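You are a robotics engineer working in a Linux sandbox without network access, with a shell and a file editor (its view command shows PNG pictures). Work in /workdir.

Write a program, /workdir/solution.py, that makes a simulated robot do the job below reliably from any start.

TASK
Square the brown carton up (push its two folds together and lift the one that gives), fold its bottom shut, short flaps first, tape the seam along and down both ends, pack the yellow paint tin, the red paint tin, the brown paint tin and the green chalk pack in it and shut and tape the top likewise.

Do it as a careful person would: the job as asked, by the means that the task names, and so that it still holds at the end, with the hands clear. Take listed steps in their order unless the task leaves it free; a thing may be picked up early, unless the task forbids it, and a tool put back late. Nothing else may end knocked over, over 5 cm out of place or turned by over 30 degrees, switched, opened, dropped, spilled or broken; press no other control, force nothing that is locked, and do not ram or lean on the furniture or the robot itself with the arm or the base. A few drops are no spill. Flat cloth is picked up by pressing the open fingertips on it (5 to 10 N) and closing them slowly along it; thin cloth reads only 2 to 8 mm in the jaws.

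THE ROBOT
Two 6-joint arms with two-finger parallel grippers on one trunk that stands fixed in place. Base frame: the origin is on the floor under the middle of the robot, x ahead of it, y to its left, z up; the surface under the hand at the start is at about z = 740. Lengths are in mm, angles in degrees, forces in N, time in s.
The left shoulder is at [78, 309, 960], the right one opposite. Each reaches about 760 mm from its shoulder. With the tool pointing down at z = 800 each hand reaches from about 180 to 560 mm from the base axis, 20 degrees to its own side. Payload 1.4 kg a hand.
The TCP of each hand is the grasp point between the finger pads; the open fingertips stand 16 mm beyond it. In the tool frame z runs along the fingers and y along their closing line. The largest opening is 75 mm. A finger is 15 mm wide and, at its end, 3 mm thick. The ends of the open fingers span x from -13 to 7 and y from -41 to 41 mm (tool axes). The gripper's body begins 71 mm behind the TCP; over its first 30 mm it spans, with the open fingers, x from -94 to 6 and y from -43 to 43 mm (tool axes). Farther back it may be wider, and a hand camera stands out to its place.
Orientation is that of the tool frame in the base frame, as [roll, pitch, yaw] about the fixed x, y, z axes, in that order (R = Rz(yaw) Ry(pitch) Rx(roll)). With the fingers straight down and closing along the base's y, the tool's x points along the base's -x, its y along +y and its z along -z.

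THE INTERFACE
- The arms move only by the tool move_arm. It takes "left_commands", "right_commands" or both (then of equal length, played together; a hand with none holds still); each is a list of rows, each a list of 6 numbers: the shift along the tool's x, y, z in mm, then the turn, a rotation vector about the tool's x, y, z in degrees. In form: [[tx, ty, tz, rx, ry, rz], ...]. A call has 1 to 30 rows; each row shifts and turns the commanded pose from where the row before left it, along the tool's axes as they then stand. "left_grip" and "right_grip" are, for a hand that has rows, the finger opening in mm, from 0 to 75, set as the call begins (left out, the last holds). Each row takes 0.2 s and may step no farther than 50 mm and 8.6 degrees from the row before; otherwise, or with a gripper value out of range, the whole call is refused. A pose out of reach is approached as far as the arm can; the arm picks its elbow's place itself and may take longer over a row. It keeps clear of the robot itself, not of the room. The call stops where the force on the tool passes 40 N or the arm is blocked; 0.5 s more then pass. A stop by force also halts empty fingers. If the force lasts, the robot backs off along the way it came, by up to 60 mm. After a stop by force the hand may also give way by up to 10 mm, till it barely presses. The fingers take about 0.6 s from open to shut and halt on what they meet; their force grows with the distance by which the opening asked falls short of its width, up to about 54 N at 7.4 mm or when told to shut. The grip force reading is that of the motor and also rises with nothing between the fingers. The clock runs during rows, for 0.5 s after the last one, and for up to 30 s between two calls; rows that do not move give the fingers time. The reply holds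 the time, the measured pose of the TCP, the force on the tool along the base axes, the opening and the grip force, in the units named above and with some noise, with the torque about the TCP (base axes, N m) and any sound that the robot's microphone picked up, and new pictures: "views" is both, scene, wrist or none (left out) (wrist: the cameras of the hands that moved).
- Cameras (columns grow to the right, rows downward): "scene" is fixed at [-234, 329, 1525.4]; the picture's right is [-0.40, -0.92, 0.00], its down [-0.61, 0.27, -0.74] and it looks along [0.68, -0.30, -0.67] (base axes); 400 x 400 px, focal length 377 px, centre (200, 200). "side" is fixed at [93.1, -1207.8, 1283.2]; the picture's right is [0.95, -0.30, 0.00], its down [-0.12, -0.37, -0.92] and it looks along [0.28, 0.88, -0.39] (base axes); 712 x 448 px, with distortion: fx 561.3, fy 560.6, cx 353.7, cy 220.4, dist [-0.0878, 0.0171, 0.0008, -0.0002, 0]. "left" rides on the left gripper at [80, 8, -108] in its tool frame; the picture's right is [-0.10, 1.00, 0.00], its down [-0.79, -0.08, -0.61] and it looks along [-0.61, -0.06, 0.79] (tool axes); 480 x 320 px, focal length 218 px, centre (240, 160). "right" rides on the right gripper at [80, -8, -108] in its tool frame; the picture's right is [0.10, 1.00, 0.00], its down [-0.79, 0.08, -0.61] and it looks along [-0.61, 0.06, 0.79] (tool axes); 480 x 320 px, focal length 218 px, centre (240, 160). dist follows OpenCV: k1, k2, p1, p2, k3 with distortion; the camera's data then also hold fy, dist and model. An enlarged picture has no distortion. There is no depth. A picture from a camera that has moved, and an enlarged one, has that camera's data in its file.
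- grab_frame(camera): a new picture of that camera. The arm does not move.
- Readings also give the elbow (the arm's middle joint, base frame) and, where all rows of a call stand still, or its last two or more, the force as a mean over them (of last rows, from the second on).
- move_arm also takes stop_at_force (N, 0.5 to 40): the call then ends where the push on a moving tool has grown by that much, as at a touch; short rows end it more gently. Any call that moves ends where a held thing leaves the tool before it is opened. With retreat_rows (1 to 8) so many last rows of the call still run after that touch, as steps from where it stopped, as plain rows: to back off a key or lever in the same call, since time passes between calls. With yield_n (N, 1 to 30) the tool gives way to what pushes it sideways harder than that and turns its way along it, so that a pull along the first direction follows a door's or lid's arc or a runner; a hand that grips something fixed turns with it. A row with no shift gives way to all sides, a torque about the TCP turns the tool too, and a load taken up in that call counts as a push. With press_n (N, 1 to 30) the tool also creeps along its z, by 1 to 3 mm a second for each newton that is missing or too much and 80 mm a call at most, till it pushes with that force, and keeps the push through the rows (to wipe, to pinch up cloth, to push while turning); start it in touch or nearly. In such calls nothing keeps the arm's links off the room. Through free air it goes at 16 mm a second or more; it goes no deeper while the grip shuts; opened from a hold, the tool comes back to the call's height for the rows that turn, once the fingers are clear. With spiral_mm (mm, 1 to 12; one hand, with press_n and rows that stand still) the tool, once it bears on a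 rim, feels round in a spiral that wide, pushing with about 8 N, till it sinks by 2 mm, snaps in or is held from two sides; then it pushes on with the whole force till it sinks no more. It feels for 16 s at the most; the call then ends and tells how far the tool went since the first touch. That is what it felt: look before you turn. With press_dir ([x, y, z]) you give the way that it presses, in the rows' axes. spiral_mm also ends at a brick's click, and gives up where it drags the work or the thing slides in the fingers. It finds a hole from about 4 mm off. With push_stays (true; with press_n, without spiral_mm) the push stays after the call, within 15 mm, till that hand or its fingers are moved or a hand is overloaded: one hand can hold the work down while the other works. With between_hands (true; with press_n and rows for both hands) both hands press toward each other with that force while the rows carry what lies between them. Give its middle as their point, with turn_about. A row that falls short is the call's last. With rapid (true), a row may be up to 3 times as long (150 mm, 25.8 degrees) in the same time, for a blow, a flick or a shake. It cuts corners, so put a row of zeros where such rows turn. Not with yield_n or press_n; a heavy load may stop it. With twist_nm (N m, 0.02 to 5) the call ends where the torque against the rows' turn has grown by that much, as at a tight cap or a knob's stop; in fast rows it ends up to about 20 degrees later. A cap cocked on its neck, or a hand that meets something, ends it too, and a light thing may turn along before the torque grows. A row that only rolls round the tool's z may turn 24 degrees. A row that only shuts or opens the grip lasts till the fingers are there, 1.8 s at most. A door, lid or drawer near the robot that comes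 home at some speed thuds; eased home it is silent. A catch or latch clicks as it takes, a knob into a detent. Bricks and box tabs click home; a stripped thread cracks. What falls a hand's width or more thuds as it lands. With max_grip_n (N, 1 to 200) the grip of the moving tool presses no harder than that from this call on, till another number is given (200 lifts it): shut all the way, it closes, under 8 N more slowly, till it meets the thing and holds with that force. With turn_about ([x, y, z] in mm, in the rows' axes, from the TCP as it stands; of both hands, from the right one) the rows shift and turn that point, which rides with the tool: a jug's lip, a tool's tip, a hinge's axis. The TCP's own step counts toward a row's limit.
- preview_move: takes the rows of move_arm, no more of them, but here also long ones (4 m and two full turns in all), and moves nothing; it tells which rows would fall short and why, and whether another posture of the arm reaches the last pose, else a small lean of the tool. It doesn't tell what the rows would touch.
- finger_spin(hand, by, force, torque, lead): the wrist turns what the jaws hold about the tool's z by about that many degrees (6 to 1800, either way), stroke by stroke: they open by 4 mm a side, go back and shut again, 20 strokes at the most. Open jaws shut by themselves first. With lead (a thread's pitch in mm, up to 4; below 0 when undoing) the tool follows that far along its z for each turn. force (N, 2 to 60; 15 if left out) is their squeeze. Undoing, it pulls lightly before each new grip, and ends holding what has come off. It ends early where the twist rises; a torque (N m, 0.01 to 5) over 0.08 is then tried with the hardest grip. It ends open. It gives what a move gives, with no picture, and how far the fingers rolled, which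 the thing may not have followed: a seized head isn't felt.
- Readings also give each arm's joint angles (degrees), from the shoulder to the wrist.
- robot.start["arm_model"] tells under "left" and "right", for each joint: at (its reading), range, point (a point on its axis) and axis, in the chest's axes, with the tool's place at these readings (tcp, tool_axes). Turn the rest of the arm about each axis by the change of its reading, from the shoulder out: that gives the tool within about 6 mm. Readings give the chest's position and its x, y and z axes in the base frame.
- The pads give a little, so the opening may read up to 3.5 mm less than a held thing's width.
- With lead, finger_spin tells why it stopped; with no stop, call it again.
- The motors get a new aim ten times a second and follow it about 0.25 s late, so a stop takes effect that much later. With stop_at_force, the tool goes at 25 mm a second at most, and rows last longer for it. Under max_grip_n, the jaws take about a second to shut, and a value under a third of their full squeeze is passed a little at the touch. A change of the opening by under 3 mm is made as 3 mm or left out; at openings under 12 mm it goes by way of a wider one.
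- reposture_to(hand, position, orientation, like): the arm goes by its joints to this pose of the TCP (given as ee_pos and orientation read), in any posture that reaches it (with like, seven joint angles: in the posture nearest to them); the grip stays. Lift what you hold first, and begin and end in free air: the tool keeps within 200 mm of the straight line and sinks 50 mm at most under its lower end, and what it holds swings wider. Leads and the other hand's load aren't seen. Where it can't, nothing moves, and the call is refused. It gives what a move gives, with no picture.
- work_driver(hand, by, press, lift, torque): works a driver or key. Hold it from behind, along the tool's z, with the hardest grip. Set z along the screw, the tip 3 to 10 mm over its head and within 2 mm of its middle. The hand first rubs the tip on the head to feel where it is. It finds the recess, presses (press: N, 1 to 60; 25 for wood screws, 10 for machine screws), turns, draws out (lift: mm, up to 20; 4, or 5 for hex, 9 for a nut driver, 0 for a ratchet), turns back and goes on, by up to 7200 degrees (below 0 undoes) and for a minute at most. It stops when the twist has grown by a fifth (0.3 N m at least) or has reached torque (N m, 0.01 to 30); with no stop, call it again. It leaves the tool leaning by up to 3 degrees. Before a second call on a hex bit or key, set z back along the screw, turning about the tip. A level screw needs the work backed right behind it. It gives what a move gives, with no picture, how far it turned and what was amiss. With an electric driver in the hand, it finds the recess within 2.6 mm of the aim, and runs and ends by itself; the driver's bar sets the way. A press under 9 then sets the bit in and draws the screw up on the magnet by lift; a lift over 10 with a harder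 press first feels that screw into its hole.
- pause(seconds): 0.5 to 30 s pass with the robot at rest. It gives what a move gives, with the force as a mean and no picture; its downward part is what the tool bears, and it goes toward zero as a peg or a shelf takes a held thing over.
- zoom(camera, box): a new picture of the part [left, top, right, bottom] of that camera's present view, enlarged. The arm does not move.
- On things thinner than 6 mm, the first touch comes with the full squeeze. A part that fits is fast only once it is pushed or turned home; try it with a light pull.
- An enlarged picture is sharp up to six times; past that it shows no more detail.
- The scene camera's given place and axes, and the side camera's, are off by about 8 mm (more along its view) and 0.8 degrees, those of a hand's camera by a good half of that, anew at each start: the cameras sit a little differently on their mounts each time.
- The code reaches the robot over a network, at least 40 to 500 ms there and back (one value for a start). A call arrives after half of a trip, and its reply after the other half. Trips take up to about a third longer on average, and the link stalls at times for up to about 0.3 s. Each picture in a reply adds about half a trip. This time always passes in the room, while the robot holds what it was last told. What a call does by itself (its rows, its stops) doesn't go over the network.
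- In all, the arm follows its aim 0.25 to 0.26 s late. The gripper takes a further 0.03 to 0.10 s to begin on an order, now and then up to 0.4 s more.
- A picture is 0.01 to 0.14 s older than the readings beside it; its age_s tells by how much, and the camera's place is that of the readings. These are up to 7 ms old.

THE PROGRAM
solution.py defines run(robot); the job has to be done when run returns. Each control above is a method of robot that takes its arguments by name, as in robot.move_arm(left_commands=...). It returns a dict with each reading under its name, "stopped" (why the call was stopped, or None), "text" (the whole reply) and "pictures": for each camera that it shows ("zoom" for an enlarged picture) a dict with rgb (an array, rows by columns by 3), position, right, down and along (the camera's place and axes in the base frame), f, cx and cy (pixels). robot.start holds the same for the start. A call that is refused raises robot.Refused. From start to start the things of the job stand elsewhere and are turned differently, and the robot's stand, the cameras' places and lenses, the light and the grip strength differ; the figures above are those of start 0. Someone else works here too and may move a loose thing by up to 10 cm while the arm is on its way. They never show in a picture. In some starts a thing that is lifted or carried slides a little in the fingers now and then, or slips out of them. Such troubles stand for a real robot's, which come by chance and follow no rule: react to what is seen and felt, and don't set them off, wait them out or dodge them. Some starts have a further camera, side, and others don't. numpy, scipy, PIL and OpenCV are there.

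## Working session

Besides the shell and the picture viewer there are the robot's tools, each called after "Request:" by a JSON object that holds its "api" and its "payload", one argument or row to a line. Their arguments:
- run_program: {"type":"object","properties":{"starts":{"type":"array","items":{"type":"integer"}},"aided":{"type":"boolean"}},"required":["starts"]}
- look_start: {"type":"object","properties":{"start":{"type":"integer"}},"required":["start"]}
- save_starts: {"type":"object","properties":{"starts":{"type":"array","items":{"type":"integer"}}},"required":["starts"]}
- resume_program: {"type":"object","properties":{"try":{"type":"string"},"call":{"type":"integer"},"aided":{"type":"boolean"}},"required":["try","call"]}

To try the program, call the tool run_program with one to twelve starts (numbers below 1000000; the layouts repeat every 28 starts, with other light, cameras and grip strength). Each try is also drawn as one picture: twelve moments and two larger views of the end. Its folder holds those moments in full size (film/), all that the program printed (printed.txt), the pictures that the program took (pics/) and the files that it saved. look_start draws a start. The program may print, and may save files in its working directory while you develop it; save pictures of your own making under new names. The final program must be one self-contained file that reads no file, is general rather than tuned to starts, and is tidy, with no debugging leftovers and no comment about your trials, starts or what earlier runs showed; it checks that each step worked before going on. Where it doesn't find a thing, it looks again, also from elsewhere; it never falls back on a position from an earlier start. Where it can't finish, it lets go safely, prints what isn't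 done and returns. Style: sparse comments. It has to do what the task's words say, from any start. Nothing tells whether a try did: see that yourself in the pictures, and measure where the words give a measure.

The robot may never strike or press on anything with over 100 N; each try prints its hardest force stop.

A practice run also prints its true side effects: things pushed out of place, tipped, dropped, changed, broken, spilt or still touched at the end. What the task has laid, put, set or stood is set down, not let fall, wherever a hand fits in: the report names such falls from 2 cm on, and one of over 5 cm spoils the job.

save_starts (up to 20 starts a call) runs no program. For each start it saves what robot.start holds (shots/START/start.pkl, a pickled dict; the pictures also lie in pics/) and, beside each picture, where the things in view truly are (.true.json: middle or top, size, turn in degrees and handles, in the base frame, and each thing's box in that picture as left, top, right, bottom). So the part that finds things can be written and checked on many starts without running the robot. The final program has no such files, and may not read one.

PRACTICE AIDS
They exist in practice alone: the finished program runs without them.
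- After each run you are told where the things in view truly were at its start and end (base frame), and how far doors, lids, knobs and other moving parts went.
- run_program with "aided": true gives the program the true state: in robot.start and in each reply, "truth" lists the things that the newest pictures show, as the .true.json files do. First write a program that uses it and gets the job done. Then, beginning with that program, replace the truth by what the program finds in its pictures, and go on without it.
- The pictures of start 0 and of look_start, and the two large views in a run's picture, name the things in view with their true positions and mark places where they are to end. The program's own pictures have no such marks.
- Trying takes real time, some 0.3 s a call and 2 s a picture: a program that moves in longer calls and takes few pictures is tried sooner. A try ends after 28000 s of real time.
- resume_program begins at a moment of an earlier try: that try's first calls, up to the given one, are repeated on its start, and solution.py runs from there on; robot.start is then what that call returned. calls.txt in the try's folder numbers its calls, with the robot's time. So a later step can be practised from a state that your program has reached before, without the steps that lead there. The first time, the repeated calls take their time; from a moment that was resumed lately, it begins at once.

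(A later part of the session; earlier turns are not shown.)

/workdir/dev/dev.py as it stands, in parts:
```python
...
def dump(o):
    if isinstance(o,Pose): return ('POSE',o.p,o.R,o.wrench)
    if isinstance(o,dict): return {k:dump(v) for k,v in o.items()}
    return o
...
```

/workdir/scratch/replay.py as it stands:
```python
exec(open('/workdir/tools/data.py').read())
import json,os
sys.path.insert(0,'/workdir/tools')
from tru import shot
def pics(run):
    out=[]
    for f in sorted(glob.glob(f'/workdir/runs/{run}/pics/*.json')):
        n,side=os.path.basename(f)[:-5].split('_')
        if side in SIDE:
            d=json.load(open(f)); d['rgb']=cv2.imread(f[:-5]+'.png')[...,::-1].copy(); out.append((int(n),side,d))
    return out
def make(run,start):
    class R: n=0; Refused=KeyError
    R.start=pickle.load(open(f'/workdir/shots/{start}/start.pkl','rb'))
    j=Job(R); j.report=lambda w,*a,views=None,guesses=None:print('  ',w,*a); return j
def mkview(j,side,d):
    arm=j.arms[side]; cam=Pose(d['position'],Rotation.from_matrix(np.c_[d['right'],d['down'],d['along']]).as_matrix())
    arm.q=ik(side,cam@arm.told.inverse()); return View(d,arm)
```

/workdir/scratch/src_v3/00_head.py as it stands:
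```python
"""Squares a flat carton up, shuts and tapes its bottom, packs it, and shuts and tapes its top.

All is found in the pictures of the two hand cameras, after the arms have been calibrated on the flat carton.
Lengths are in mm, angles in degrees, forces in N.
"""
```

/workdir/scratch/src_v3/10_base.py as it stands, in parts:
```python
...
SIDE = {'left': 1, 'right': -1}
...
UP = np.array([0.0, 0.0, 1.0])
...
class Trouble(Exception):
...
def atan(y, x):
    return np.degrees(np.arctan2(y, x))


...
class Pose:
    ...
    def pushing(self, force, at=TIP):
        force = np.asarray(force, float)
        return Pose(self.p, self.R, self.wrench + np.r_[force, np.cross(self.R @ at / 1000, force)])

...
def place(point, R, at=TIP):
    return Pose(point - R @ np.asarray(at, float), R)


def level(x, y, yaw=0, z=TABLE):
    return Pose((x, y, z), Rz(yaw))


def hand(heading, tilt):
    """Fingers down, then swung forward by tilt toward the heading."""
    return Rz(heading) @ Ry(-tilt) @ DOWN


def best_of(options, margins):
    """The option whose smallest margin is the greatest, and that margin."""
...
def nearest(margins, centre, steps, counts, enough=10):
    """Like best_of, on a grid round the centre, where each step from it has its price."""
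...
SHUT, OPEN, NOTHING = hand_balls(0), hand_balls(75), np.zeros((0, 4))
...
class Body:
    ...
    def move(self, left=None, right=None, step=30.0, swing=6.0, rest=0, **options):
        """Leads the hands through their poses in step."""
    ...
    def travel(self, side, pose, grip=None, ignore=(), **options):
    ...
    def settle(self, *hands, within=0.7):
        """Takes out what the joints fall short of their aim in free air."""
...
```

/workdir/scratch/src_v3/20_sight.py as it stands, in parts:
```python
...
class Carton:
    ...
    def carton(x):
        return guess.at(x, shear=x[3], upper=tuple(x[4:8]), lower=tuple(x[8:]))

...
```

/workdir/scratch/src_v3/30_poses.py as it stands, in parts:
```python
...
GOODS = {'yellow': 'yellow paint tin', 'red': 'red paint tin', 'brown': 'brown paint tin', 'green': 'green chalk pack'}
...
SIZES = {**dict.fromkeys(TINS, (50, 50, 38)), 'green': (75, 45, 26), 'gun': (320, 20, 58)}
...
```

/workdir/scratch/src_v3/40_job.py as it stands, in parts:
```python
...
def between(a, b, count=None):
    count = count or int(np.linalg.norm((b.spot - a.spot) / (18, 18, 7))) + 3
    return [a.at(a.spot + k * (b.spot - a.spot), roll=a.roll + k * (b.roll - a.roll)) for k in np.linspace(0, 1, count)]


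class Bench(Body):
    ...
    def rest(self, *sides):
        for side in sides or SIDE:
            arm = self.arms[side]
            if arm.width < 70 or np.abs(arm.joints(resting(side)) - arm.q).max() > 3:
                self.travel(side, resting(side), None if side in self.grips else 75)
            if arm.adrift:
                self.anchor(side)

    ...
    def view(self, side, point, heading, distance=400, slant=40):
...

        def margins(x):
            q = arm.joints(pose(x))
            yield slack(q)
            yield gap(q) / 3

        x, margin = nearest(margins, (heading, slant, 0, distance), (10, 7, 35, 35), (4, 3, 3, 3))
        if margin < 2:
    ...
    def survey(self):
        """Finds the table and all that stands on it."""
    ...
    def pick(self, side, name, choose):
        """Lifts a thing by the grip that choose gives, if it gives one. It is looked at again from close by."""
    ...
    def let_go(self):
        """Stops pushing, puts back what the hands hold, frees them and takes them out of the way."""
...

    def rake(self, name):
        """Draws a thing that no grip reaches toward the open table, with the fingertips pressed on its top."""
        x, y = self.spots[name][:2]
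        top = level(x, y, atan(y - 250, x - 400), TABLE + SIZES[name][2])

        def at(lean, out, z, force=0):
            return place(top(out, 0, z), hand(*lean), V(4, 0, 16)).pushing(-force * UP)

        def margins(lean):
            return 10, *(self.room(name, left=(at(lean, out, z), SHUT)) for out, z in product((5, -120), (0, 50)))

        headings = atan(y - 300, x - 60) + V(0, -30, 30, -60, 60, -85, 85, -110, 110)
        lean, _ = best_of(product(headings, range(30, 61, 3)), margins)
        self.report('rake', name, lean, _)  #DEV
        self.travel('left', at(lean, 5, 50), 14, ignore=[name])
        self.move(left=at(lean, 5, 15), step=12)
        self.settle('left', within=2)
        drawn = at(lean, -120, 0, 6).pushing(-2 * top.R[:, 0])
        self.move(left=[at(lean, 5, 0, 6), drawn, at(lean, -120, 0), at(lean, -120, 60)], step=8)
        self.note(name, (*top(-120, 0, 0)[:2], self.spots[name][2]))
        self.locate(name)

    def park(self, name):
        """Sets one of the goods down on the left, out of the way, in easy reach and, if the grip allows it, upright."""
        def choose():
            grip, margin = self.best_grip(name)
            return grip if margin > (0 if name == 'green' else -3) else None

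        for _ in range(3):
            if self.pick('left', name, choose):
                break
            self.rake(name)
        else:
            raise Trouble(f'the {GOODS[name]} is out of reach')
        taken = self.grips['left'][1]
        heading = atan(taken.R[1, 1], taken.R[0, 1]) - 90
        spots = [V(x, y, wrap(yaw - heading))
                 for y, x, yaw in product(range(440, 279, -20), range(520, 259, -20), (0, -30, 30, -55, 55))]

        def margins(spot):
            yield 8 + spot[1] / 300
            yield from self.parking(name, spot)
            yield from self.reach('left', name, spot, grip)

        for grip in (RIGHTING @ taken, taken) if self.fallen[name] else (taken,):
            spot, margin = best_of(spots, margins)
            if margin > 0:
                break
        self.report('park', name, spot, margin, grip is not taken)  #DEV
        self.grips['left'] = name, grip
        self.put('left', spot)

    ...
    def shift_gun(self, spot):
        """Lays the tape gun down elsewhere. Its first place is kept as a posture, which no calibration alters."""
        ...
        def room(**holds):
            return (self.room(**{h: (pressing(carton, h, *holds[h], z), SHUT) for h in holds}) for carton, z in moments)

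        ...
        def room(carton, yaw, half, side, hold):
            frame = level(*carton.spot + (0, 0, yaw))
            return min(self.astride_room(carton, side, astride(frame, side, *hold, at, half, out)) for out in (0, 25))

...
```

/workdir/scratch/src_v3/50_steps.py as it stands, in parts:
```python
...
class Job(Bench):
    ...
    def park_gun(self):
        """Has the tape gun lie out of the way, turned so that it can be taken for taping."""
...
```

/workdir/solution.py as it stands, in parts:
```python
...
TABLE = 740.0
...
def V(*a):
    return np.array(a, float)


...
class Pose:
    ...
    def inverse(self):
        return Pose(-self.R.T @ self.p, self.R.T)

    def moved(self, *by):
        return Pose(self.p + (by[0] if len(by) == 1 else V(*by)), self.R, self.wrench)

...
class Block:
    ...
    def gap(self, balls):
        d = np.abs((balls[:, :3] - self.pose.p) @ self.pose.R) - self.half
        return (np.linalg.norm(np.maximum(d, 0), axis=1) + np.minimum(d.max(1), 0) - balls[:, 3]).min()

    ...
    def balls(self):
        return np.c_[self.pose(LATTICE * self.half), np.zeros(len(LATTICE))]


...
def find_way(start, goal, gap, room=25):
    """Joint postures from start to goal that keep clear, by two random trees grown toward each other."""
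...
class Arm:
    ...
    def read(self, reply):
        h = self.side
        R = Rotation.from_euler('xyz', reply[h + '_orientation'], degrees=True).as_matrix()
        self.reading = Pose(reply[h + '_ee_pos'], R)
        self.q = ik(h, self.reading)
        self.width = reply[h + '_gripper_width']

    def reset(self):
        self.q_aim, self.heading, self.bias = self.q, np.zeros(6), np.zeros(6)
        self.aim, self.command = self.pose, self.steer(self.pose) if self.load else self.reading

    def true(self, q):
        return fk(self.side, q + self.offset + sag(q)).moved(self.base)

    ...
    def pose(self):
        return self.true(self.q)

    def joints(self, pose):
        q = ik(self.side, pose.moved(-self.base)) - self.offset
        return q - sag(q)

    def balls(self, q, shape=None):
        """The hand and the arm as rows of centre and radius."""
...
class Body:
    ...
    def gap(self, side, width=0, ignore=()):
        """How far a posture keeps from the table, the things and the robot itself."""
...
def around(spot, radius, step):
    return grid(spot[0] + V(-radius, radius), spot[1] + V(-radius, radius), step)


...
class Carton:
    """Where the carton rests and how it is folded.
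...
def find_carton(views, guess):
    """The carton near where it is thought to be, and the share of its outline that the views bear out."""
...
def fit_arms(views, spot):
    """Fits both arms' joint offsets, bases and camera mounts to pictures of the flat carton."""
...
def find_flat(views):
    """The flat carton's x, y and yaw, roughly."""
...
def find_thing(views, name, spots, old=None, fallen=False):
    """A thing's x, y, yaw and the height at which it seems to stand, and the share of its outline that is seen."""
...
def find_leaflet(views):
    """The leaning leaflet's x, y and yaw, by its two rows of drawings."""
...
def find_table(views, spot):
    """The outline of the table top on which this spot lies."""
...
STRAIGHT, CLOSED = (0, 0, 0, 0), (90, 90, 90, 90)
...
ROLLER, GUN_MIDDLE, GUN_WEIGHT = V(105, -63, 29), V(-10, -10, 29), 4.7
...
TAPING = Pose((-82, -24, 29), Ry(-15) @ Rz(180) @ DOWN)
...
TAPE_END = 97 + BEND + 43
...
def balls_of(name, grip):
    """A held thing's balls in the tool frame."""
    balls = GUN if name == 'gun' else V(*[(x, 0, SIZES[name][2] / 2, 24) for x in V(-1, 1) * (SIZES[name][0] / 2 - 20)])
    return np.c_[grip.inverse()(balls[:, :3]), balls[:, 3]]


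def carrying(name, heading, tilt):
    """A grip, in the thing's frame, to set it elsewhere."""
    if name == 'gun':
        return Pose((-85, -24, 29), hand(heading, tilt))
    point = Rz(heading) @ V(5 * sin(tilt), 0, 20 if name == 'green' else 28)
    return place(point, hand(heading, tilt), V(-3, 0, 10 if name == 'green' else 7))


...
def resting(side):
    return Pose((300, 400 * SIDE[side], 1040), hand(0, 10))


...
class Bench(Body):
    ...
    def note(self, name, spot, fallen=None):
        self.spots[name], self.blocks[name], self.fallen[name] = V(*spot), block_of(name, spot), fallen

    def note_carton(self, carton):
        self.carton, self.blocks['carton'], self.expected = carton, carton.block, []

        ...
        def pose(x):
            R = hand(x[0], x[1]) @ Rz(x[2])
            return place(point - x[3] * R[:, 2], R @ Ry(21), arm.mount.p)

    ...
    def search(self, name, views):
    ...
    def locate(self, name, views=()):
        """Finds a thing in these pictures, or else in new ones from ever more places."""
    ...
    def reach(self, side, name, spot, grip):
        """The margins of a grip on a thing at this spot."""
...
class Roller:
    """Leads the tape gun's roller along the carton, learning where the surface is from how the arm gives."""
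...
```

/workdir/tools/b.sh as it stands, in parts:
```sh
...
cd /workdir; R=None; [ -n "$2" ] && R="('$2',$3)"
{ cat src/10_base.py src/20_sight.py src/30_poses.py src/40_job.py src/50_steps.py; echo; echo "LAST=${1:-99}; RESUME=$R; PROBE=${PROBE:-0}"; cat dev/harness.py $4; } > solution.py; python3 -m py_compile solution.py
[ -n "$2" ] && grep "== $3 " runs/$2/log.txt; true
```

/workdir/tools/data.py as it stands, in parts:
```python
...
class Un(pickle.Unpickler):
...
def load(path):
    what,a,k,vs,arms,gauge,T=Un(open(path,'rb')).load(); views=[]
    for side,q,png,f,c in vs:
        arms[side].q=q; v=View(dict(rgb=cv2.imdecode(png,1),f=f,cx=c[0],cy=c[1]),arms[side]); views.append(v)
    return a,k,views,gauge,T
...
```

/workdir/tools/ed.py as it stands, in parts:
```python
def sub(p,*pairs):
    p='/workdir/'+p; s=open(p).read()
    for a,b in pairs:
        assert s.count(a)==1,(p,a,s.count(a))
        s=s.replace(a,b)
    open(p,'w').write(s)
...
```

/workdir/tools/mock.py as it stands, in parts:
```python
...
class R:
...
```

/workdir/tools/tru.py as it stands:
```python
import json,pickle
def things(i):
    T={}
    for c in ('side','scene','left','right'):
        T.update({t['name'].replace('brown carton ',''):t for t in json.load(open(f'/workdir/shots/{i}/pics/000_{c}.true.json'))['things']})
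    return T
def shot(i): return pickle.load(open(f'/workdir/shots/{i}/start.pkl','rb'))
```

View /workdir/scratch/m154.png

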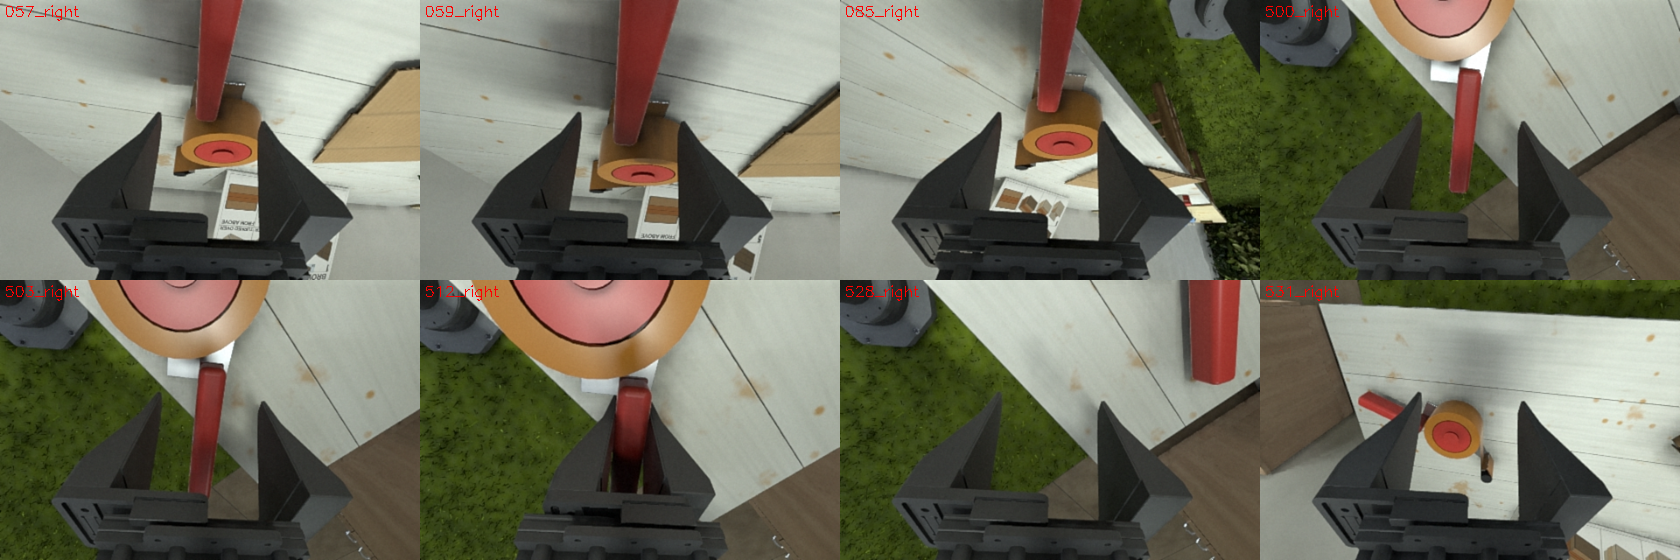

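```bash
cd /workdir && cat > scratch/r154.py <<'E'
exec(open('/workdir/scratch/replay.py').read())
j=make('133_start154',154); P=pics('133_start154')
V_=lambda a,b:[mkview(j,s,d) for n,s,d in P if a<=n<=b]
views=V_(1,52); flat=find_flat(views[:6]); flat,seen=fit_arms(views,flat); print(flat,seen)
j.table=find_table(views,V(*flat[:2],TABLE)); print(j.table[:,0].tolist()); j.note('leaflet',find_leaflet(views)); j.locate('gun',views); print(j.spots)
del j.blocks['unseen']
views=V_(215,273); flat,seen=fit_arms(views,find_flat(views[:6])); print(flat,seen)
j.note_carton(Carton(462,-62,-28,0,87,(88,88,40,40),STRAIGHT))
print(j.search('gun',V_(531,531)))
for a in j.arms.values(): a.q=a.joints(resting(a.side)); a.reset()
pickle.dump({k:v for k,v in j.__dict__.items() if k not in('robot','reply','report')},open('/workdir/scratch/j154.pkl','wb'))
s=j.search('gun',V_(531,531))
for h in (0,180):
    print(h,[(t,round(min(j.reach('right','gun',s,carrying('gun',h,t))),1)) for t in range(-10,66,10)])
E
time python scratch/r154.py; sed -n 643,684p solution.py; sed -n 805,845p solution.py; sed -n 1032,1040p solution.py; nproc
```

```text
[ 465.1 -136.8  -68.1] 0.9850280723643169
[[800.0, 500.0], [325.0, 500.0], [325.0, -755.0], [330.0, -780.0], [340.0, -790.0], [370.0, -795.0], [465.0, -800.0], [800.0, -800.0]]
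{'leaflet': array([ 886., -196.,  -96.]), 'gun': array([ 552.3, -462.6,    8.3,  740.7])}
[ 445.3 -130.7  -90.5] 0.96
[ 527.1 -553.7   68.9  740.6]
0 [(-10, -33.9), (0, -42.4), (10, -53.8), (20, -68.1), (30, -85.2), (40, -105.2), (50, -127.9), (60, -152.7)]
180 [(-10, -77.4), (0, -62.2), (10, -49.4), (20, -40.4), (30, -32.9), (40, -26.9), (50, -25.6), (60, -28.7)]
@dataclass(frozen=True)
class Carton:
    """Where the carton rests and how it is folded.

    Its frame lies in the middle of the walls, x along the long ones and z toward the upper end. Roll is the turn
    from standing so, shear the angle between the walls. The flaps go round from the long one at -y; 0 is straight.
    """
    x: float
    y: float
    yaw: float
    roll: float = -90
    shear: float = FLAT
    upper: tuple = (0, 0, 0, 0)
    lower: tuple = (0, 0, 0, 0)

    def at(self, spot, **changes):
        return replace(self, x=spot[0], y=spot[1], yaw=spot[2], **changes)

    @property
    def spot(self):
        return V(self.x, self.y, self.yaw)

    @property
    def frame(self):
        R = Rz(self.yaw) @ Rx(-self.roll)
        return Pose((self.x, self.y, TABLE - (boards(self.shear, self.upper, self.lower) @ R[2]).min()), R)

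    @property
    def rim(self):
        return self.frame @ Pose((0, 0, 50.5))

    @property
    def parts(self):
        return list(self.frame(boards(self.shear, self.upper, self.lower)))

    @property
    def block(self):
        corners = boards(self.shear, self.upper, self.lower).reshape(-1, 3)
        low, high = corners.min(0), corners.max(0)
        return Block(self.frame @ Pose((low + high) / 2), *(high - low) / 2)


def find_thing(views, name, spots, old=None, fallen=False):
    """A thing's x, y, yaw and the height at which it seems to stand, and the share of its outline that is seen."""
    colour, turns = name, [np.arange(-180, 180, 10) if old is None else V(0, -10, 10)]
    if name == 'gun':
        colour, shapes = 'red', [[drum(37, (54, 55)), slab((-190, -64), (-34.5, -14), (15, 43))]]
        inside = np.vstack([drum(22, [55], 90), slab((-180, -145, -110, -74), [-23], [35])])
        outside = np.vstack([drum(55, [55], 90), slab((-165, -105), (-60, 14), [35]), slab((-203, -52), [-23], [35])])
    elif name == 'green':
        turns, shapes = np.arange(-105, 75, 15).reshape(4, 3), [[slab((-37.5, 37.5), (-22.5, 22.5), (0, 26))]]
        inside = slab((-30, 0, 30), (-15, 15), [22])
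        outside = np.vstack([slab((-25, 25), (-38, 38), [22]), drum(55, [22], 180)])
    elif fallen:
        turns = np.arange(0, 360, 15).reshape(12, 2) if old is None else []
        shapes = [[ON_SIDE(LID), ON_SIDE(LABEL)], [ON_SIDE(LID)]]
        inside, outside = slab([15], (-12, 0, 12), [44]), drum(44, [25], 45)
    else:  # a tin's label goes only part of the way round, so its lid may be all that has its colour
        turns, shapes = [V(0)], [[LID, LABEL], [LID]]
        inside, outside = np.vstack([drum(17, [37], 45), [0, 0, 37]]), drum(34, [37], 45)
    spread = 8, 8, 10 if fallen or name in ('gun', 'green') else 0.001, 3
    found = [hunt(views, colour, inside, outside, spots, yaws + (0 if old is None else old[2])) for yaws in turns]
    starts = [x for score, x in found if score > 0.35] + [old] * (old is not None)
    reaches = (6, 4, 3, 3) if old is None else (14, 9, 6, 4, 3, 3)
    return max((fit(views, lambda x: [level(*x)(part) for part in parts], colour, [*start[:3], TABLE], spread, reaches)
                for start in starts for parts in shapes), key=lambda found: found[1], default=(None, 0))


def find_grip(view, grip, spread):
    """The hold on the tape gun by the edge of its roll: how far it is shifted and turned in the jaws from this one."""
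    def held(x):
        return grip @ Pose(x[:3], Ry(x[3]))

    def roll(x):
        return [(view.arm.true(view.q) @ held(x).inverse())(drum(55, (5, 53), 10))]

    x, seen = max((fit([view], roll, colour, np.zeros(4), spread, (20, 14, 9, 6, 4, 3)) for colour in ('tape', 'card')),
                  key=lambda found: found[1])
    if seen < 0.3 or abs(x[3]) > 12:
        raise Trouble('the tape gun has slipped in the hand')
    return held(x)




def resting(side):
    return Pose((300, 400 * SIDE[side], 1040), hand(0, 10))


def between(a, b, count=None):
    count = count or int(np.linalg.norm((b.spot - a.spot) / (18, 18, 7))) + 3
    return [a.at(a.spot + k * (b.spot - a.spot), roll=a.roll + k * (b.roll - a.roll)) for k in np.linspace(0, 1, count)]
2
real	0m6.529s
user	0m7.828s
sys	0m0.323s
```

```bash
cd /workdir && cat > scratch/map154.py <<'E'
exec(open('/workdir/scratch/replay.py').read())
j=make('133_start154',154); j.__dict__.update(Un(open('/workdir/scratch/j154.pkl','rb')).load())
cap=[]; j.shift_gun=lambda s:cap.append(s); j.note('gun',(527,-554,69)); j.park_gun(); T=cap[0]; print(T)
G=[(h,t) for h in (0,180) for t in range(-25,51,5)]
mt={g:min(j.reach('right','gun',T,carrying('gun',*g))) for g in G}; print({g:round(m) for g,m in mt.items()})
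for x,y in ((400,-420),(400,-470),(380,-500),(420,-450),(440,-500),(500,-400),(500,-500),(600,-400),(450,-300),(550,-300)):
    row=[]
    for yaw in range(-180,180,20):
        m={g:min(j.reach('right','gun',(x,y,yaw),carrying('gun',*g))) for g in G}
        row.append('%3.0f/%3.0f'%(max(min(m[g],mt[g]) for g in G),max(m.values())))
    print(x,y,' '.join(row))
E
time python scratch/map154.py
```

```text
[ 402.3 -555.8   44. ]
{(0, -25): 24, (0, -20): 26, (0, -15): 27, (0, -10): 28, (0, -5): 28, (0, 0): 29, (0, 5): 27, (0, 10): 24, (0, 15): 21, (0, 20): 18, (0, 25): 15, (0, 30): 12, (0, 35): 8, (0, 40): 5, (0, 45): 0, (0, 50): -4, (180, -25): 19, (180, -20): 22, (180, -15): 24, (180, -10): 26, (180, -5): 27, (180, 0): 28, (180, 5): 28, (180, 10): 28, (180, 15): 28, (180, 20): 27, (180, 25): 25, (180, 30): 21, (180, 35): 18, (180, 40): 14, (180, 45): 10, (180, 50): 6}
400 -420  28/ 45  28/ 45  28/ 45  28/ 44  29/ 38  29/ 44  29/ 44  29/ 33  28/ 29  28/ 31  29/ 42  29/ 43  29/ 38  28/ 43  28/ 45  28/ 45  28/ 45  28/ 45
400 -470  28/ 45  28/ 45  28/ 45  28/ 42  29/ 42  29/ 44  29/ 44  29/ 33  28/ 29  29/ 35  29/ 44  29/ 38  28/ 36  28/ 42  28/ 45  28/ 45  28/ 45  28/ 45
380 -500  28/ 45  28/ 45  28/ 45  28/ 41  29/ 43  29/ 44  29/ 38  27/ 27  28/ 29  29/ 41  29/ 45  29/ 37  28/ 39  28/ 44  28/ 45  28/ 45  28/ 45  28/ 45
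420 -450  28/ 45  28/ 45  28/ 45  28/ 43  29/ 40  29/ 44  29/ 44  29/ 39  29/ 34  29/ 36  29/ 45  29/ 40  28/ 34  28/ 40  28/ 44  28/ 42  28/ 43  28/ 45
440 -500  27/ 40  28/ 41  28/ 44  28/ 37  29/ 38  29/ 45  29/ 45  29/ 44  29/ 41  29/ 45  29/ 45  29/ 34  28/ 29  27/ 35  26/ 34  25/ 34  25/ 35  27/ 39
500 -400  25/ 34  26/ 35  27/ 40  28/ 38  28/ 32  29/ 32  29/ 45  29/ 45  29/ 45  29/ 45  29/ 45  28/ 43  27/ 28  25/ 27  24/ 29  23/ 31  24/ 33  25/ 34
500 -500  21/ 29  23/ 32  25/ 34  28/ 32  28/ 30  29/ 44  29/ 45  29/ 45  29/ 45  27/ 45  27/ 45  24/ 31   6/  6  14/ 18  18/ 23  18/ 25  18/ 29  21/ 29
600 -400  10/ 17  13/ 17  14/ 17  11/ 14  -7/ -7  19/ 19  24/ 25  24/ 45  24/ 45  24/ 45  21/ 40  15/ 29 -23/-23 -48/-48 -18/-18   6/  7   8/ 11  10/ 17
450 -300  28/ 28  13/ 15  10/ 13  14/ 15  14/ 17  20/ 20  27/ 30  29/ 44  29/ 42  29/ 41  29/ 44  29/ 44  29/ 41  29/ 35  28/ 37  28/ 39  28/ 41  28/ 42
550 -300  19/ 29  21/ 28  21/ 23  10/ 10   6/ 10   7/  7   9/  9  27/ 27  29/ 44  28/ 45  27/ 45  27/ 45  24/ 34   5/  5  13/ 14  15/ 22  18/ 22  18/ 26
real	0m5.416s
user	0m5.312s
sys	0m0.078s
```

```bash
cd /workdir && python - <<'E'
import sys; sys.path.insert(0,'tools')
from ed import *
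between('src/40_job.py','    def rake(self, name):','    def park(self, name):','''    def rake(self, name):
        """Draws a thing that no grip reaches toward the open table, with the fingertips pressed on its top."""
        side, middle, press, most = ('right', (420, -450), 12, 48) if name == 'gun' else ('left', (400, 250), 6, 60)
        x, y = self.spots[name][:2]
        top, way = level(x, y, atan(y - middle[1], x - middle[0]), TABLE + SIZES[name][2]), -120
        if name == 'gun':
            way = -min(120, np.hypot(x - middle[0], y - middle[1]))

        def at(lean, out, z, force=0):
            return place(top(out, 0, z), hand(*lean), V(4, 0, 16)).pushing(-force * UP)

        def margins(lean):
            return 10, *(self.room(name, **{side: (at(lean, out, z), SHUT)}) for out, z in product((5, way), (0, 50)))

        headings = atan(y - 300 * SIDE[side], x - 60) + V(0, -30, 30, -60, 60, -85, 85, -110, 110)
        lean, _ = best_of(product(headings, range(30, most + 1, 3)), margins)
        self.travel(side, at(lean, 5, 50), 14, ignore=[name])
        self.move(**{side: at(lean, 5, 15)}, step=12)
        self.settle(side, within=2)
        drawn = at(lean, way, 0, press).pushing(-press / 3 * top.R[:, 0])
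        self.move(**{side: [at(lean, 5, 0, press), drawn, at(lean, way, 0), at(lean, way, 60)]}, step=8)
        self.note(name, (*top(way, 0, 0)[:2], self.spots[name][2]))
        self.locate(name)

    def fetch(self, side, name, choose):
        """Lifts a thing, drawing it nearer first where choose has no grip for it."""
        for _ in range(3):
            if self.pick(side, name, choose):
                return
            self.rake(name)
        raise Trouble(f'the {GOODS.get(name, "tape gun")} is out of reach')

''')
sub('src/40_job.py',('''        for _ in range(3):
            if self.pick('left', name, choose):
                break
            self.rake(name)
        else:
            raise Trouble(f'the {GOODS[name]} is out of reach')
''','''        self.fetch('left', name, choose)
'''),('''        def margins(x):
            for end in (self.spots['gun'], spot):
                yield from self.reach('right', 'gun', end, carrying('gun', 0, x[0]))

        self.pick('right', 'gun', lambda: carrying('gun', 0, nearest(margins, [25], [5], [4])[0][0]))
''','''        def margins(heading, x):
            for end in (self.spots['gun'], spot):
                yield from self.reach('right', 'gun', end, carrying('gun', heading, x[0]))

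        def choose():
            (x, margin), (y, other) = (nearest(partial(margins, h), [t], [5], [4]) for h, t in ((0, 25), (180, 0)))
            grip = carrying('gun', 0, x[0]) if margin > min(0, other) else carrying('gun', 180, y[0])
            return grip if min(self.reach('right', 'gun', self.spots['gun'], grip)) > -5 else None

        self.fetch('right', 'gun', choose)
'''))
E
cat tools/tru.py; sed -n 1,200p tools/mock.py; cat tools/b.sh; cat src/60_run.py
```

```text
import json,pickle
def things(i):
    T={}
    for c in ('side','scene','left','right'):
        T.update({t['name'].replace('brown carton ',''):t for t in json.load(open(f'/workdir/shots/{i}/pics/000_{c}.true.json'))['things']})
    return T
def shot(i): return pickle.load(open(f'/workdir/shots/{i}/start.pkl','rb'))
import sys,pickle,time,traceback; sys.path.insert(0,'/workdir/tools')
from tru import shot
exec(compile(''.join(open(f'/workdir/src/{f}.py').read() for f in ('10_base','20_sight','30_poses','40_job','50_steps')),'all.py','exec'))
np.set_printoptions(precision=0,suppress=True,linewidth=200)
L=pickle.load(open('/workdir/scratch/layouts.pkl','rb'))
NEAR=[170,230,240,385,230,220,230,200,240,220,320,240,220,190,310,320,330,175,200,330,215,335,250,300,290,235,235,285]
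SHOW=sys.argv[1].split(',')
class R:
    n=0; start=shot(0); Refused=KeyError
class M(Job):
    def report(s,w,*a,**k):
        if SHOW==['low'] and (w=='station' and a[2]<4 and a[3]>a[2]-2.5 or w=='drag' and a[-1].min()<3 or w=='slide' and a[-1]<4 or w=='rake'): print('  ',s.now,w,*[round(float(x),1) if isinstance(x,(float,np.floating)) else x for x in a])
        if w in SHOW or SHOW==['all'] and w not in('roll','pinch','packed','short','hinge','inhand','inside'): print('  ',w,*[round(float(x),1) if isinstance(x,(float,np.floating)) else x for x in a])
    def send(s,commands,rest=0,**o):
        s.robot.n+=1
        for h in commands:
            a=s.arms[h]; a.q=a.q_aim; a.width=o.get(h+'_grip',a.width); w=a.__dict__.pop('worst',(99,))
            if w[0]<-0.5: print('   LIMIT',s.now,h,V(*w))
            if a.width==0 and s.want: a.width=s.want
            own=a.balls(a.q)
            for n,b in s.blocks.items():
                if n not in('carton',s.target) and b.gap(own)<0: print('   HIT',s.now,h,n,round(b.gap(own)))
        g=gap_between(*[a.balls(a.q) for a in s.arms.values()])
        if g<0: print('   NEAR',s.now,round(g))
    want=0; target=None
    def lift(s,side,name,grip):
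        s.want=20 if name=='gun' else SIZES[name][1]; r=super().lift(side,name,grip); s.want=0; return r
    def pick(s,side,name,choose): s.target=name; return super().pick(side,name,choose)
    def put(s,side,spot): s.report('put',s.grips[side][0],spot); super().put(side,spot)
    def rake(s,name): s.report('rake',name); super().rake(name)
    def snap(s,side):
        v=View.__new__(View); v.arm=s.arms[side]; v.q=v.arm.q; return v
    def check_pinch(s,side): pass
    def push_folds(s,flat): s.expected=[sheared(flat,85)]
    def glances(s): return []
    def calibrate(s,*a): pass
    def survey(s):
        l=s.l; s.blocks.pop('unseen'); s.note_carton(Carton(*l['flat'])); e=s.edge
        s.table=np.float32([[e,-800],[e,430],[e+700,430],[e+700,-800]])[:,None]
        for n in ('leaflet','gun',*GOODS): s.note(n,l[n])
    def locate(s,name,views=()): pass
    def shows_inside(s,name): s.travel('left', in_slot(s.carton, name, 16, 225), 75); return True
    def still_there(s,side,name): return True
    def look(s):
        g=(s.expected+[s.carton])[0]; s.blocks['carton']=g.block; s.rest(); s.views=[]
        for side,k in SIDE.items():
            if not s.view(side,g.block.pose.p,-45*k): print('   NO VIEW',side,g)
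            s.rest(side)
        s.note_carton(g); return g
    def crease_short_flap(s,*a): pass
def tape_shown(views,rim): return [1+(unit(rim.inverse()(v.camera().p)-V(103,0,-20))[0]) for v in views]
def find_grip(v,g,s): return g
Roller.roll=lambda s,d,f,lean=None,left=None:(setattr(s,'heard','rip') or s.bench.move(left,s.pose(d,gun_lean(d) if lean is None else lean,f)),0)[1]
for i in map(int,sys.argv[3:]):
    j=M(R()); j.l=L[i]; j.edge=NEAR[i]; t=time.time(); print('start',i)
    for k,(name,step) in enumerate(j.steps()[:int(sys.argv[2])]):
        j.now=k
        try: step()
        except Trouble as e: print('   TROUBLE',k,e); break
    print('  calls',j.robot.n,'cpu',round(time.time()-t))
#!/bin/bash
# b.sh LAST [run stage] [extra.py] : development build
cd /workdir; R=None; [ -n "$2" ] && R="('$2',$3)"
{ cat src/10_base.py src/20_sight.py src/30_poses.py src/40_job.py src/50_steps.py; echo; echo "LAST=${1:-99}; RESUME=$R; PROBE=${PROBE:-0}"; cat dev/harness.py $4; } > solution.py; python3 -m py_compile solution.py
[ -n "$2" ] && grep "== $3 " runs/$2/log.txt; true


def run(robot):
    job = Job(robot)
    steps = job.steps()
    for i, (_, step) in enumerate(steps):
        try:
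            job.do(step)
        except Exception as trouble:
            left = [name for name, _ in steps[i:]]
            if step != job.return_gun:
                with suppress(Exception):
                    job.do(job.return_gun)
                    left.pop()
            print(f'Stopped: {trouble}. Not done: {"; ".join(left)}.')
            return
    print('The carton is packed and taped shut.')
```

```bash
cd /workdir && cat > scratch/r139.py <<'E'
exec(open('/workdir/scratch/replay.py').read())
j=make('131_start139',139); P=pics('131_start139')
V_=lambda a,b:[mkview(j,s,d) for n,s,d in P if a<=n<=b]
print([(n,s[0]) for n,s,d in P][:90])
views=[mkview(j,s,d) for n,s,d in P[2:18]]; flat=find_flat(views[:6]); flat,seen=fit_arms(views,flat); print(flat,seen)
j.table=find_table(views,V(*flat[:2],TABLE)); print(j.table[:,0].tolist()); j.note('leaflet',find_leaflet(views)); print(j.spots)
del j.blocks['unseen']
g,seen=find_carton(V_(1020,1023),Carton(460,-60,-28,0,87,(40,88,40,88),CLOSED)); print(g,seen); j.note_carton(g)
s,seen=find_thing(V_(1028,1028),'gun',around((400,-556),40,5)); print(s,seen); j.note('gun',s)
for a in j.arms.values(): a.q=a.joints(resting(a.side)); a.reset()
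pickle.dump({k:v for k,v in j.__dict__.items() if k not in('robot','reply','report')},open('/workdir/scratch/j139.pkl','wb'))
a=j.right; a.width=20; a.held=balls_of('gun',TAPING); del j.blocks['gun']
q0=a.joints((level(*s)@TAPING).moved(0,0,48)); q1=a.joints(Roller(j,g.rim).pose(-TAPE_END,0,0,29)); gap=j.gap('right')
way=[q0]+find_way(q0,q1,gap); print(np.array(way)); k=0
for u,v in zip(way,way[1:]):
    n=int(max(np.abs(v-u).max()/7,np.linalg.norm(a.true(v).p-a.true(u).p)/40))+1
    for i in range(1,n+1):
        q=u+(v-u)*i/n; G=a.true(q)@TAPING.inverse(); k+=1
        if k%2: print(k,G(GUN_MIDDLE),'up %.2f'%G.R[2,2],'gap %.0f'%gap(q),{n:round(b.gap(a.balls(q))) for n,b in j.blocks.items()})
E
time python scratch/r139.py; sed -n 1005,1031p solution.py; sed -n 1612,1623p solution.py
```

```text
[(0, 'l'), (0, 'r'), (5, 'l'), (7, 'l'), (10, 'l'), (14, 'r'), (16, 'r'), (19, 'r'), (23, 'l'), (25, 'l'), (28, 'l'), (32, 'l'), (35, 'l'), (39, 'r'), (42, 'r'), (45, 'r'), (47, 'r'), (50, 'r'), (54, 'r'), (56, 'r'), (81, 'r'), (86, 'l'), (88, 'l'), (1003, 'r'), (1020, 'l'), (1023, 'r'), (1026, 'r'), (1028, 'r'), (1036, 'r'), (1046, 'l'), (1049, 'r'), (1053, 'r'), (1056, 'r'), (1058, 'r'), (1060, 'r'), (1062, 'r'), (1064, 'r'), (1066, 'l'), (1073, 'l'), (1076, 'r'), (1079, 'r'), (1082, 'r'), (1084, 'r'), (1086, 'r'), (1088, 'r'), (1090, 'r'), (1092, 'l'), (1099, 'l'), (1102, 'r'), (1106, 'r'), (1109, 'r'), (1111, 'r'), (1113, 'r'), (1115, 'r'), (1117, 'r'), (1119, 'l'), (1126, 'r'), (1129, 'r'), (112, 'l'), (1131, 'r'), (1133, 'r'), (1135, 'r'), (1137, 'r'), (1139, 'l'), (1146, 'l'), (1149, 'r'), (114, 'l'), (1152, 'r'), (1155, 'r'), (1157, 'r'), (1159, 'r'), (1161, 'r'), (1164, 'r'), (1166, 'l'), (1173, 'l'), (1176, 'r'), (1179, 'r'), (117, 'l'), (1182, 'r'), (1184, 'r'), (1186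, 'r'), (1188, 'r'), (1190, 'r'), (1192, 'l'), (1199, 'l'), (1202, 'r'), (1205, 'r'), (1208, 'r'), (1210, 'r'), (1212, 'r')]
[ 486.2 -236.9  -65.7] 1.0083983203359328
[[800.0, 450.0], [700.0, 455.0], [580.0, 455.0], [285.0, 450.0], [280.0, 445.0], [280.0, 425.0], [285.0, -760.0], [290.0, -800.0], [800.0, -800.0]]
{'leaflet': array([837., -95., -88.])}
Carton(x=np.float64(488.72381591481644), y=np.float64(-60.67137347599006), yaw=np.float64(-27.81673651299578), roll=0, shear=np.float64(92.36377581414338), upper=(np.float64(40.51601519401655), np.float64(88.0), np.float64(41.93223958995449), np.float64(88.0)), lower=(np.float64(90.0), np.float64(90.0), np.float64(90.0), np.float64(90.0))) 0.9598393574297188
[ 390.2 -582.1   45.7  743.1] 0.6636363636363637


def track(distance):
    """The roller's middle at a distance along the tape from the seam's middle, and the surface's normal and run."""
    end, past = -np.sign(distance), abs(distance) - 97
    angle = end * 90 * np.clip(past / BEND, 0, 1)
    normal = V(sin(angle), 0, cos(angle))
    point = V(end * min(abs(distance), 97), 0, -3.5 - max(0, past - BEND)) + 19 * normal
    return point, normal, V(-cos(angle), 0, sin(angle))


def distance_on_track(point):
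    u, z = abs(point[0]) - 97, point[2] + 3.5
    return -np.sign(point[0]) * (97 + (u if u < min(0, z) else BEND - z if z < 0 else BEND * atan(u, z) / 90))


def rolling(rim, point, lean, grip=TAPING):
    return rim @ place(point, Ry(-lean) @ V([0, 1, 0], [0, 0, -1], [-1, 0, 0]), ROLLER) @ grip


def gun_lean(distance):
    return np.interp(distance, (-35, 82, 95), (0, 52, 58))


# ---------------------------------------------------------------- looking and moving things

STEPS = V(15, 30, 6)  # of the search for a spot, in x, y and yaw
class Roller:
    """Leads the tape gun's roller along the carton, learning where the surface is from how the arm gives."""

    def __init__(self, bench, rim):
        self.bench, self.rim, self.grip = bench, rim, bench.grips['right'][1]
        self.shift, self.pull, self.got, self.heard = np.zeros(3), 0.0, -TAPE_END, ''

    def pose(self, distance, lean, force, out=0):
        point, normal, run = track(distance)
        pose = rolling(self.rim, point + self.shift + normal * (out - force), lean, self.grip)
        return pose.pushing(self.rim.R @ (self.pull * run - force * normal), self.grip.inverse()(ROLLER))
Traceback (most recent call last):
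  File "/workdir/scratch/r139.py", line 13, in <module>
    q0=a.joints((level(*s)@TAPING).moved(0,0,48)); q1=a.joints(Roller(j,g.rim).pose(-TAPE_END,0,0,29)); gap=j.gap('right')
                                                               ~~~~~~^^^^^^^^^
  File "all.py", line 1647, in __init__
KeyError: 'right'

real	0m4.416s
user	0m4.729s
sys	0m0.266s
```

```bash
cd /workdir && sed -i "s/^a=j.right; /j.grips['right']=('gun',TAPING); a=j.right; /; /^print(\[(n,s/d; s/for n,s,d in P\[2:18\]/for n,s,d in P if 1<=n<=50/" scratch/r139.py && python scratch/r139.py 2>&1 | tail -32
```

```text
[ 486.2 -236.9  -65.7] 1.0083983203359328
[[800.0, 450.0], [700.0, 455.0], [580.0, 455.0], [285.0, 450.0], [280.0, 445.0], [280.0, 425.0], [285.0, -760.0], [290.0, -800.0], [800.0, -800.0]]
{'leaflet': array([837., -95., -88.])}
Carton(x=np.float64(488.72381591481644), y=np.float64(-60.67137347599006), yaw=np.float64(-27.81673651299578), roll=0, shear=np.float64(92.36377581414338), upper=(np.float64(40.51601519401655), np.float64(88.0), np.float64(41.93223958995449), np.float64(88.0)), lower=(np.float64(90.0), np.float64(90.0), np.float64(90.0), np.float64(90.0))) 0.9598393574297188
[ 390.2 -582.1   45.7  743.1] 0.6636363636363637
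[[-60.8  56.4  61.9  68.3  75.5  71.5]
 [-16.9  34.7  58.9  19.5  16.9  -9.3]
 [  2.5  46.   66.3   7.6  33.3 -25.3]]
1 [ 415.2 -581.2  837.9] up 0.99 gap 65 {'stand': 83, 'leaflet': 299, 'carton': 320}
3 [ 457.7 -546.2  872.1] up 0.91 gap 87 {'stand': 87, 'leaflet': 268, 'carton': 251}
5 [ 492.5 -507.2  903.6] up 0.76 gap 92 {'stand': 92, 'leaflet': 262, 'carton': 192}
7 [ 522.7 -466.4  933.1] up 0.56 gap 96 {'stand': 96, 'leaflet': 270, 'carton': 148}
9 [ 550.8 -423.3  963.3] up 0.33 gap 100 {'stand': 100, 'leaflet': 261, 'carton': 117}
11 [ 577.6 -376.2  997.4] up 0.10 gap 93 {'stand': 104, 'leaflet': 229, 'carton': 93}
13 [ 600.5 -322.5 1038.4] up -0.08 gap 70 {'stand': 107, 'leaflet': 205, 'carton': 70}
15 [ 623.8 -271.7 1037.8] up -0.13 gap 39 {'stand': 107, 'leaflet': 177, 'carton': 39}
17 [ 647.  -226.2  988.3] up -0.08 gap 23 {'stand': 102, 'leaflet': 132, 'carton': 23}
19 [ 660.7 -177.8  938.1] up -0.03 gap 20 {'stand': 98, 'leaflet': 94, 'carton': 20}
```

```bash
cd /workdir && cat src/00_head.py src/10_base.py src/20_sight.py src/30_poses.py src/40_job.py src/50_steps.py | grep -v '#DEV' > solution.py && cat >> solution.py <<'E'


def run(robot):
    import traceback
    np.set_printoptions(precision=0, suppress=True)
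    job = Job(robot)
    job.rest()
    job.survey()
    home = job.spots['gun'].copy()
    cases = {(432, -101): (505, -505, 55), (445, -75): (560, -540, -140), (499, -46): (600, -420, 30),
             (522, -98): (540, -560, 170), (520, -110): (520, -570, -70), (392, -131): (580, -500, -20)}
    f = job.carton.spot
    key = min(cases, key=lambda k: np.hypot(f[0] - k[0], f[1] + 68 - k[1]))
    lift = job.lift
    def told(side, name, grip):
        r = lift(side, name, grip)
        print('  lift', r, grip.p, 'heading', round(atan(grip.R[1, 1], grip.R[0, 1]) - 90), 'z', grip.R[:, 2] * 100)
        return r
    job.lift = told
    for what, step in (('place', lambda: job.shift_gun(V(*cases[key]))), ('rake', lambda: job.rake('gun')),
                       ('park', lambda: job.shift_gun(V(402, -556, 44))), ('home', job.return_gun)):
        try:
            step()
        except Exception:
            print(traceback.format_exc()[-300:])
            job.let_go()
        print(what, job.spots['gun'], 'aim', cases[key], 'home', home, 't', round(job.reply['time_s']))
E
python -m py_compile solution.py
```

```text
(no output)
```

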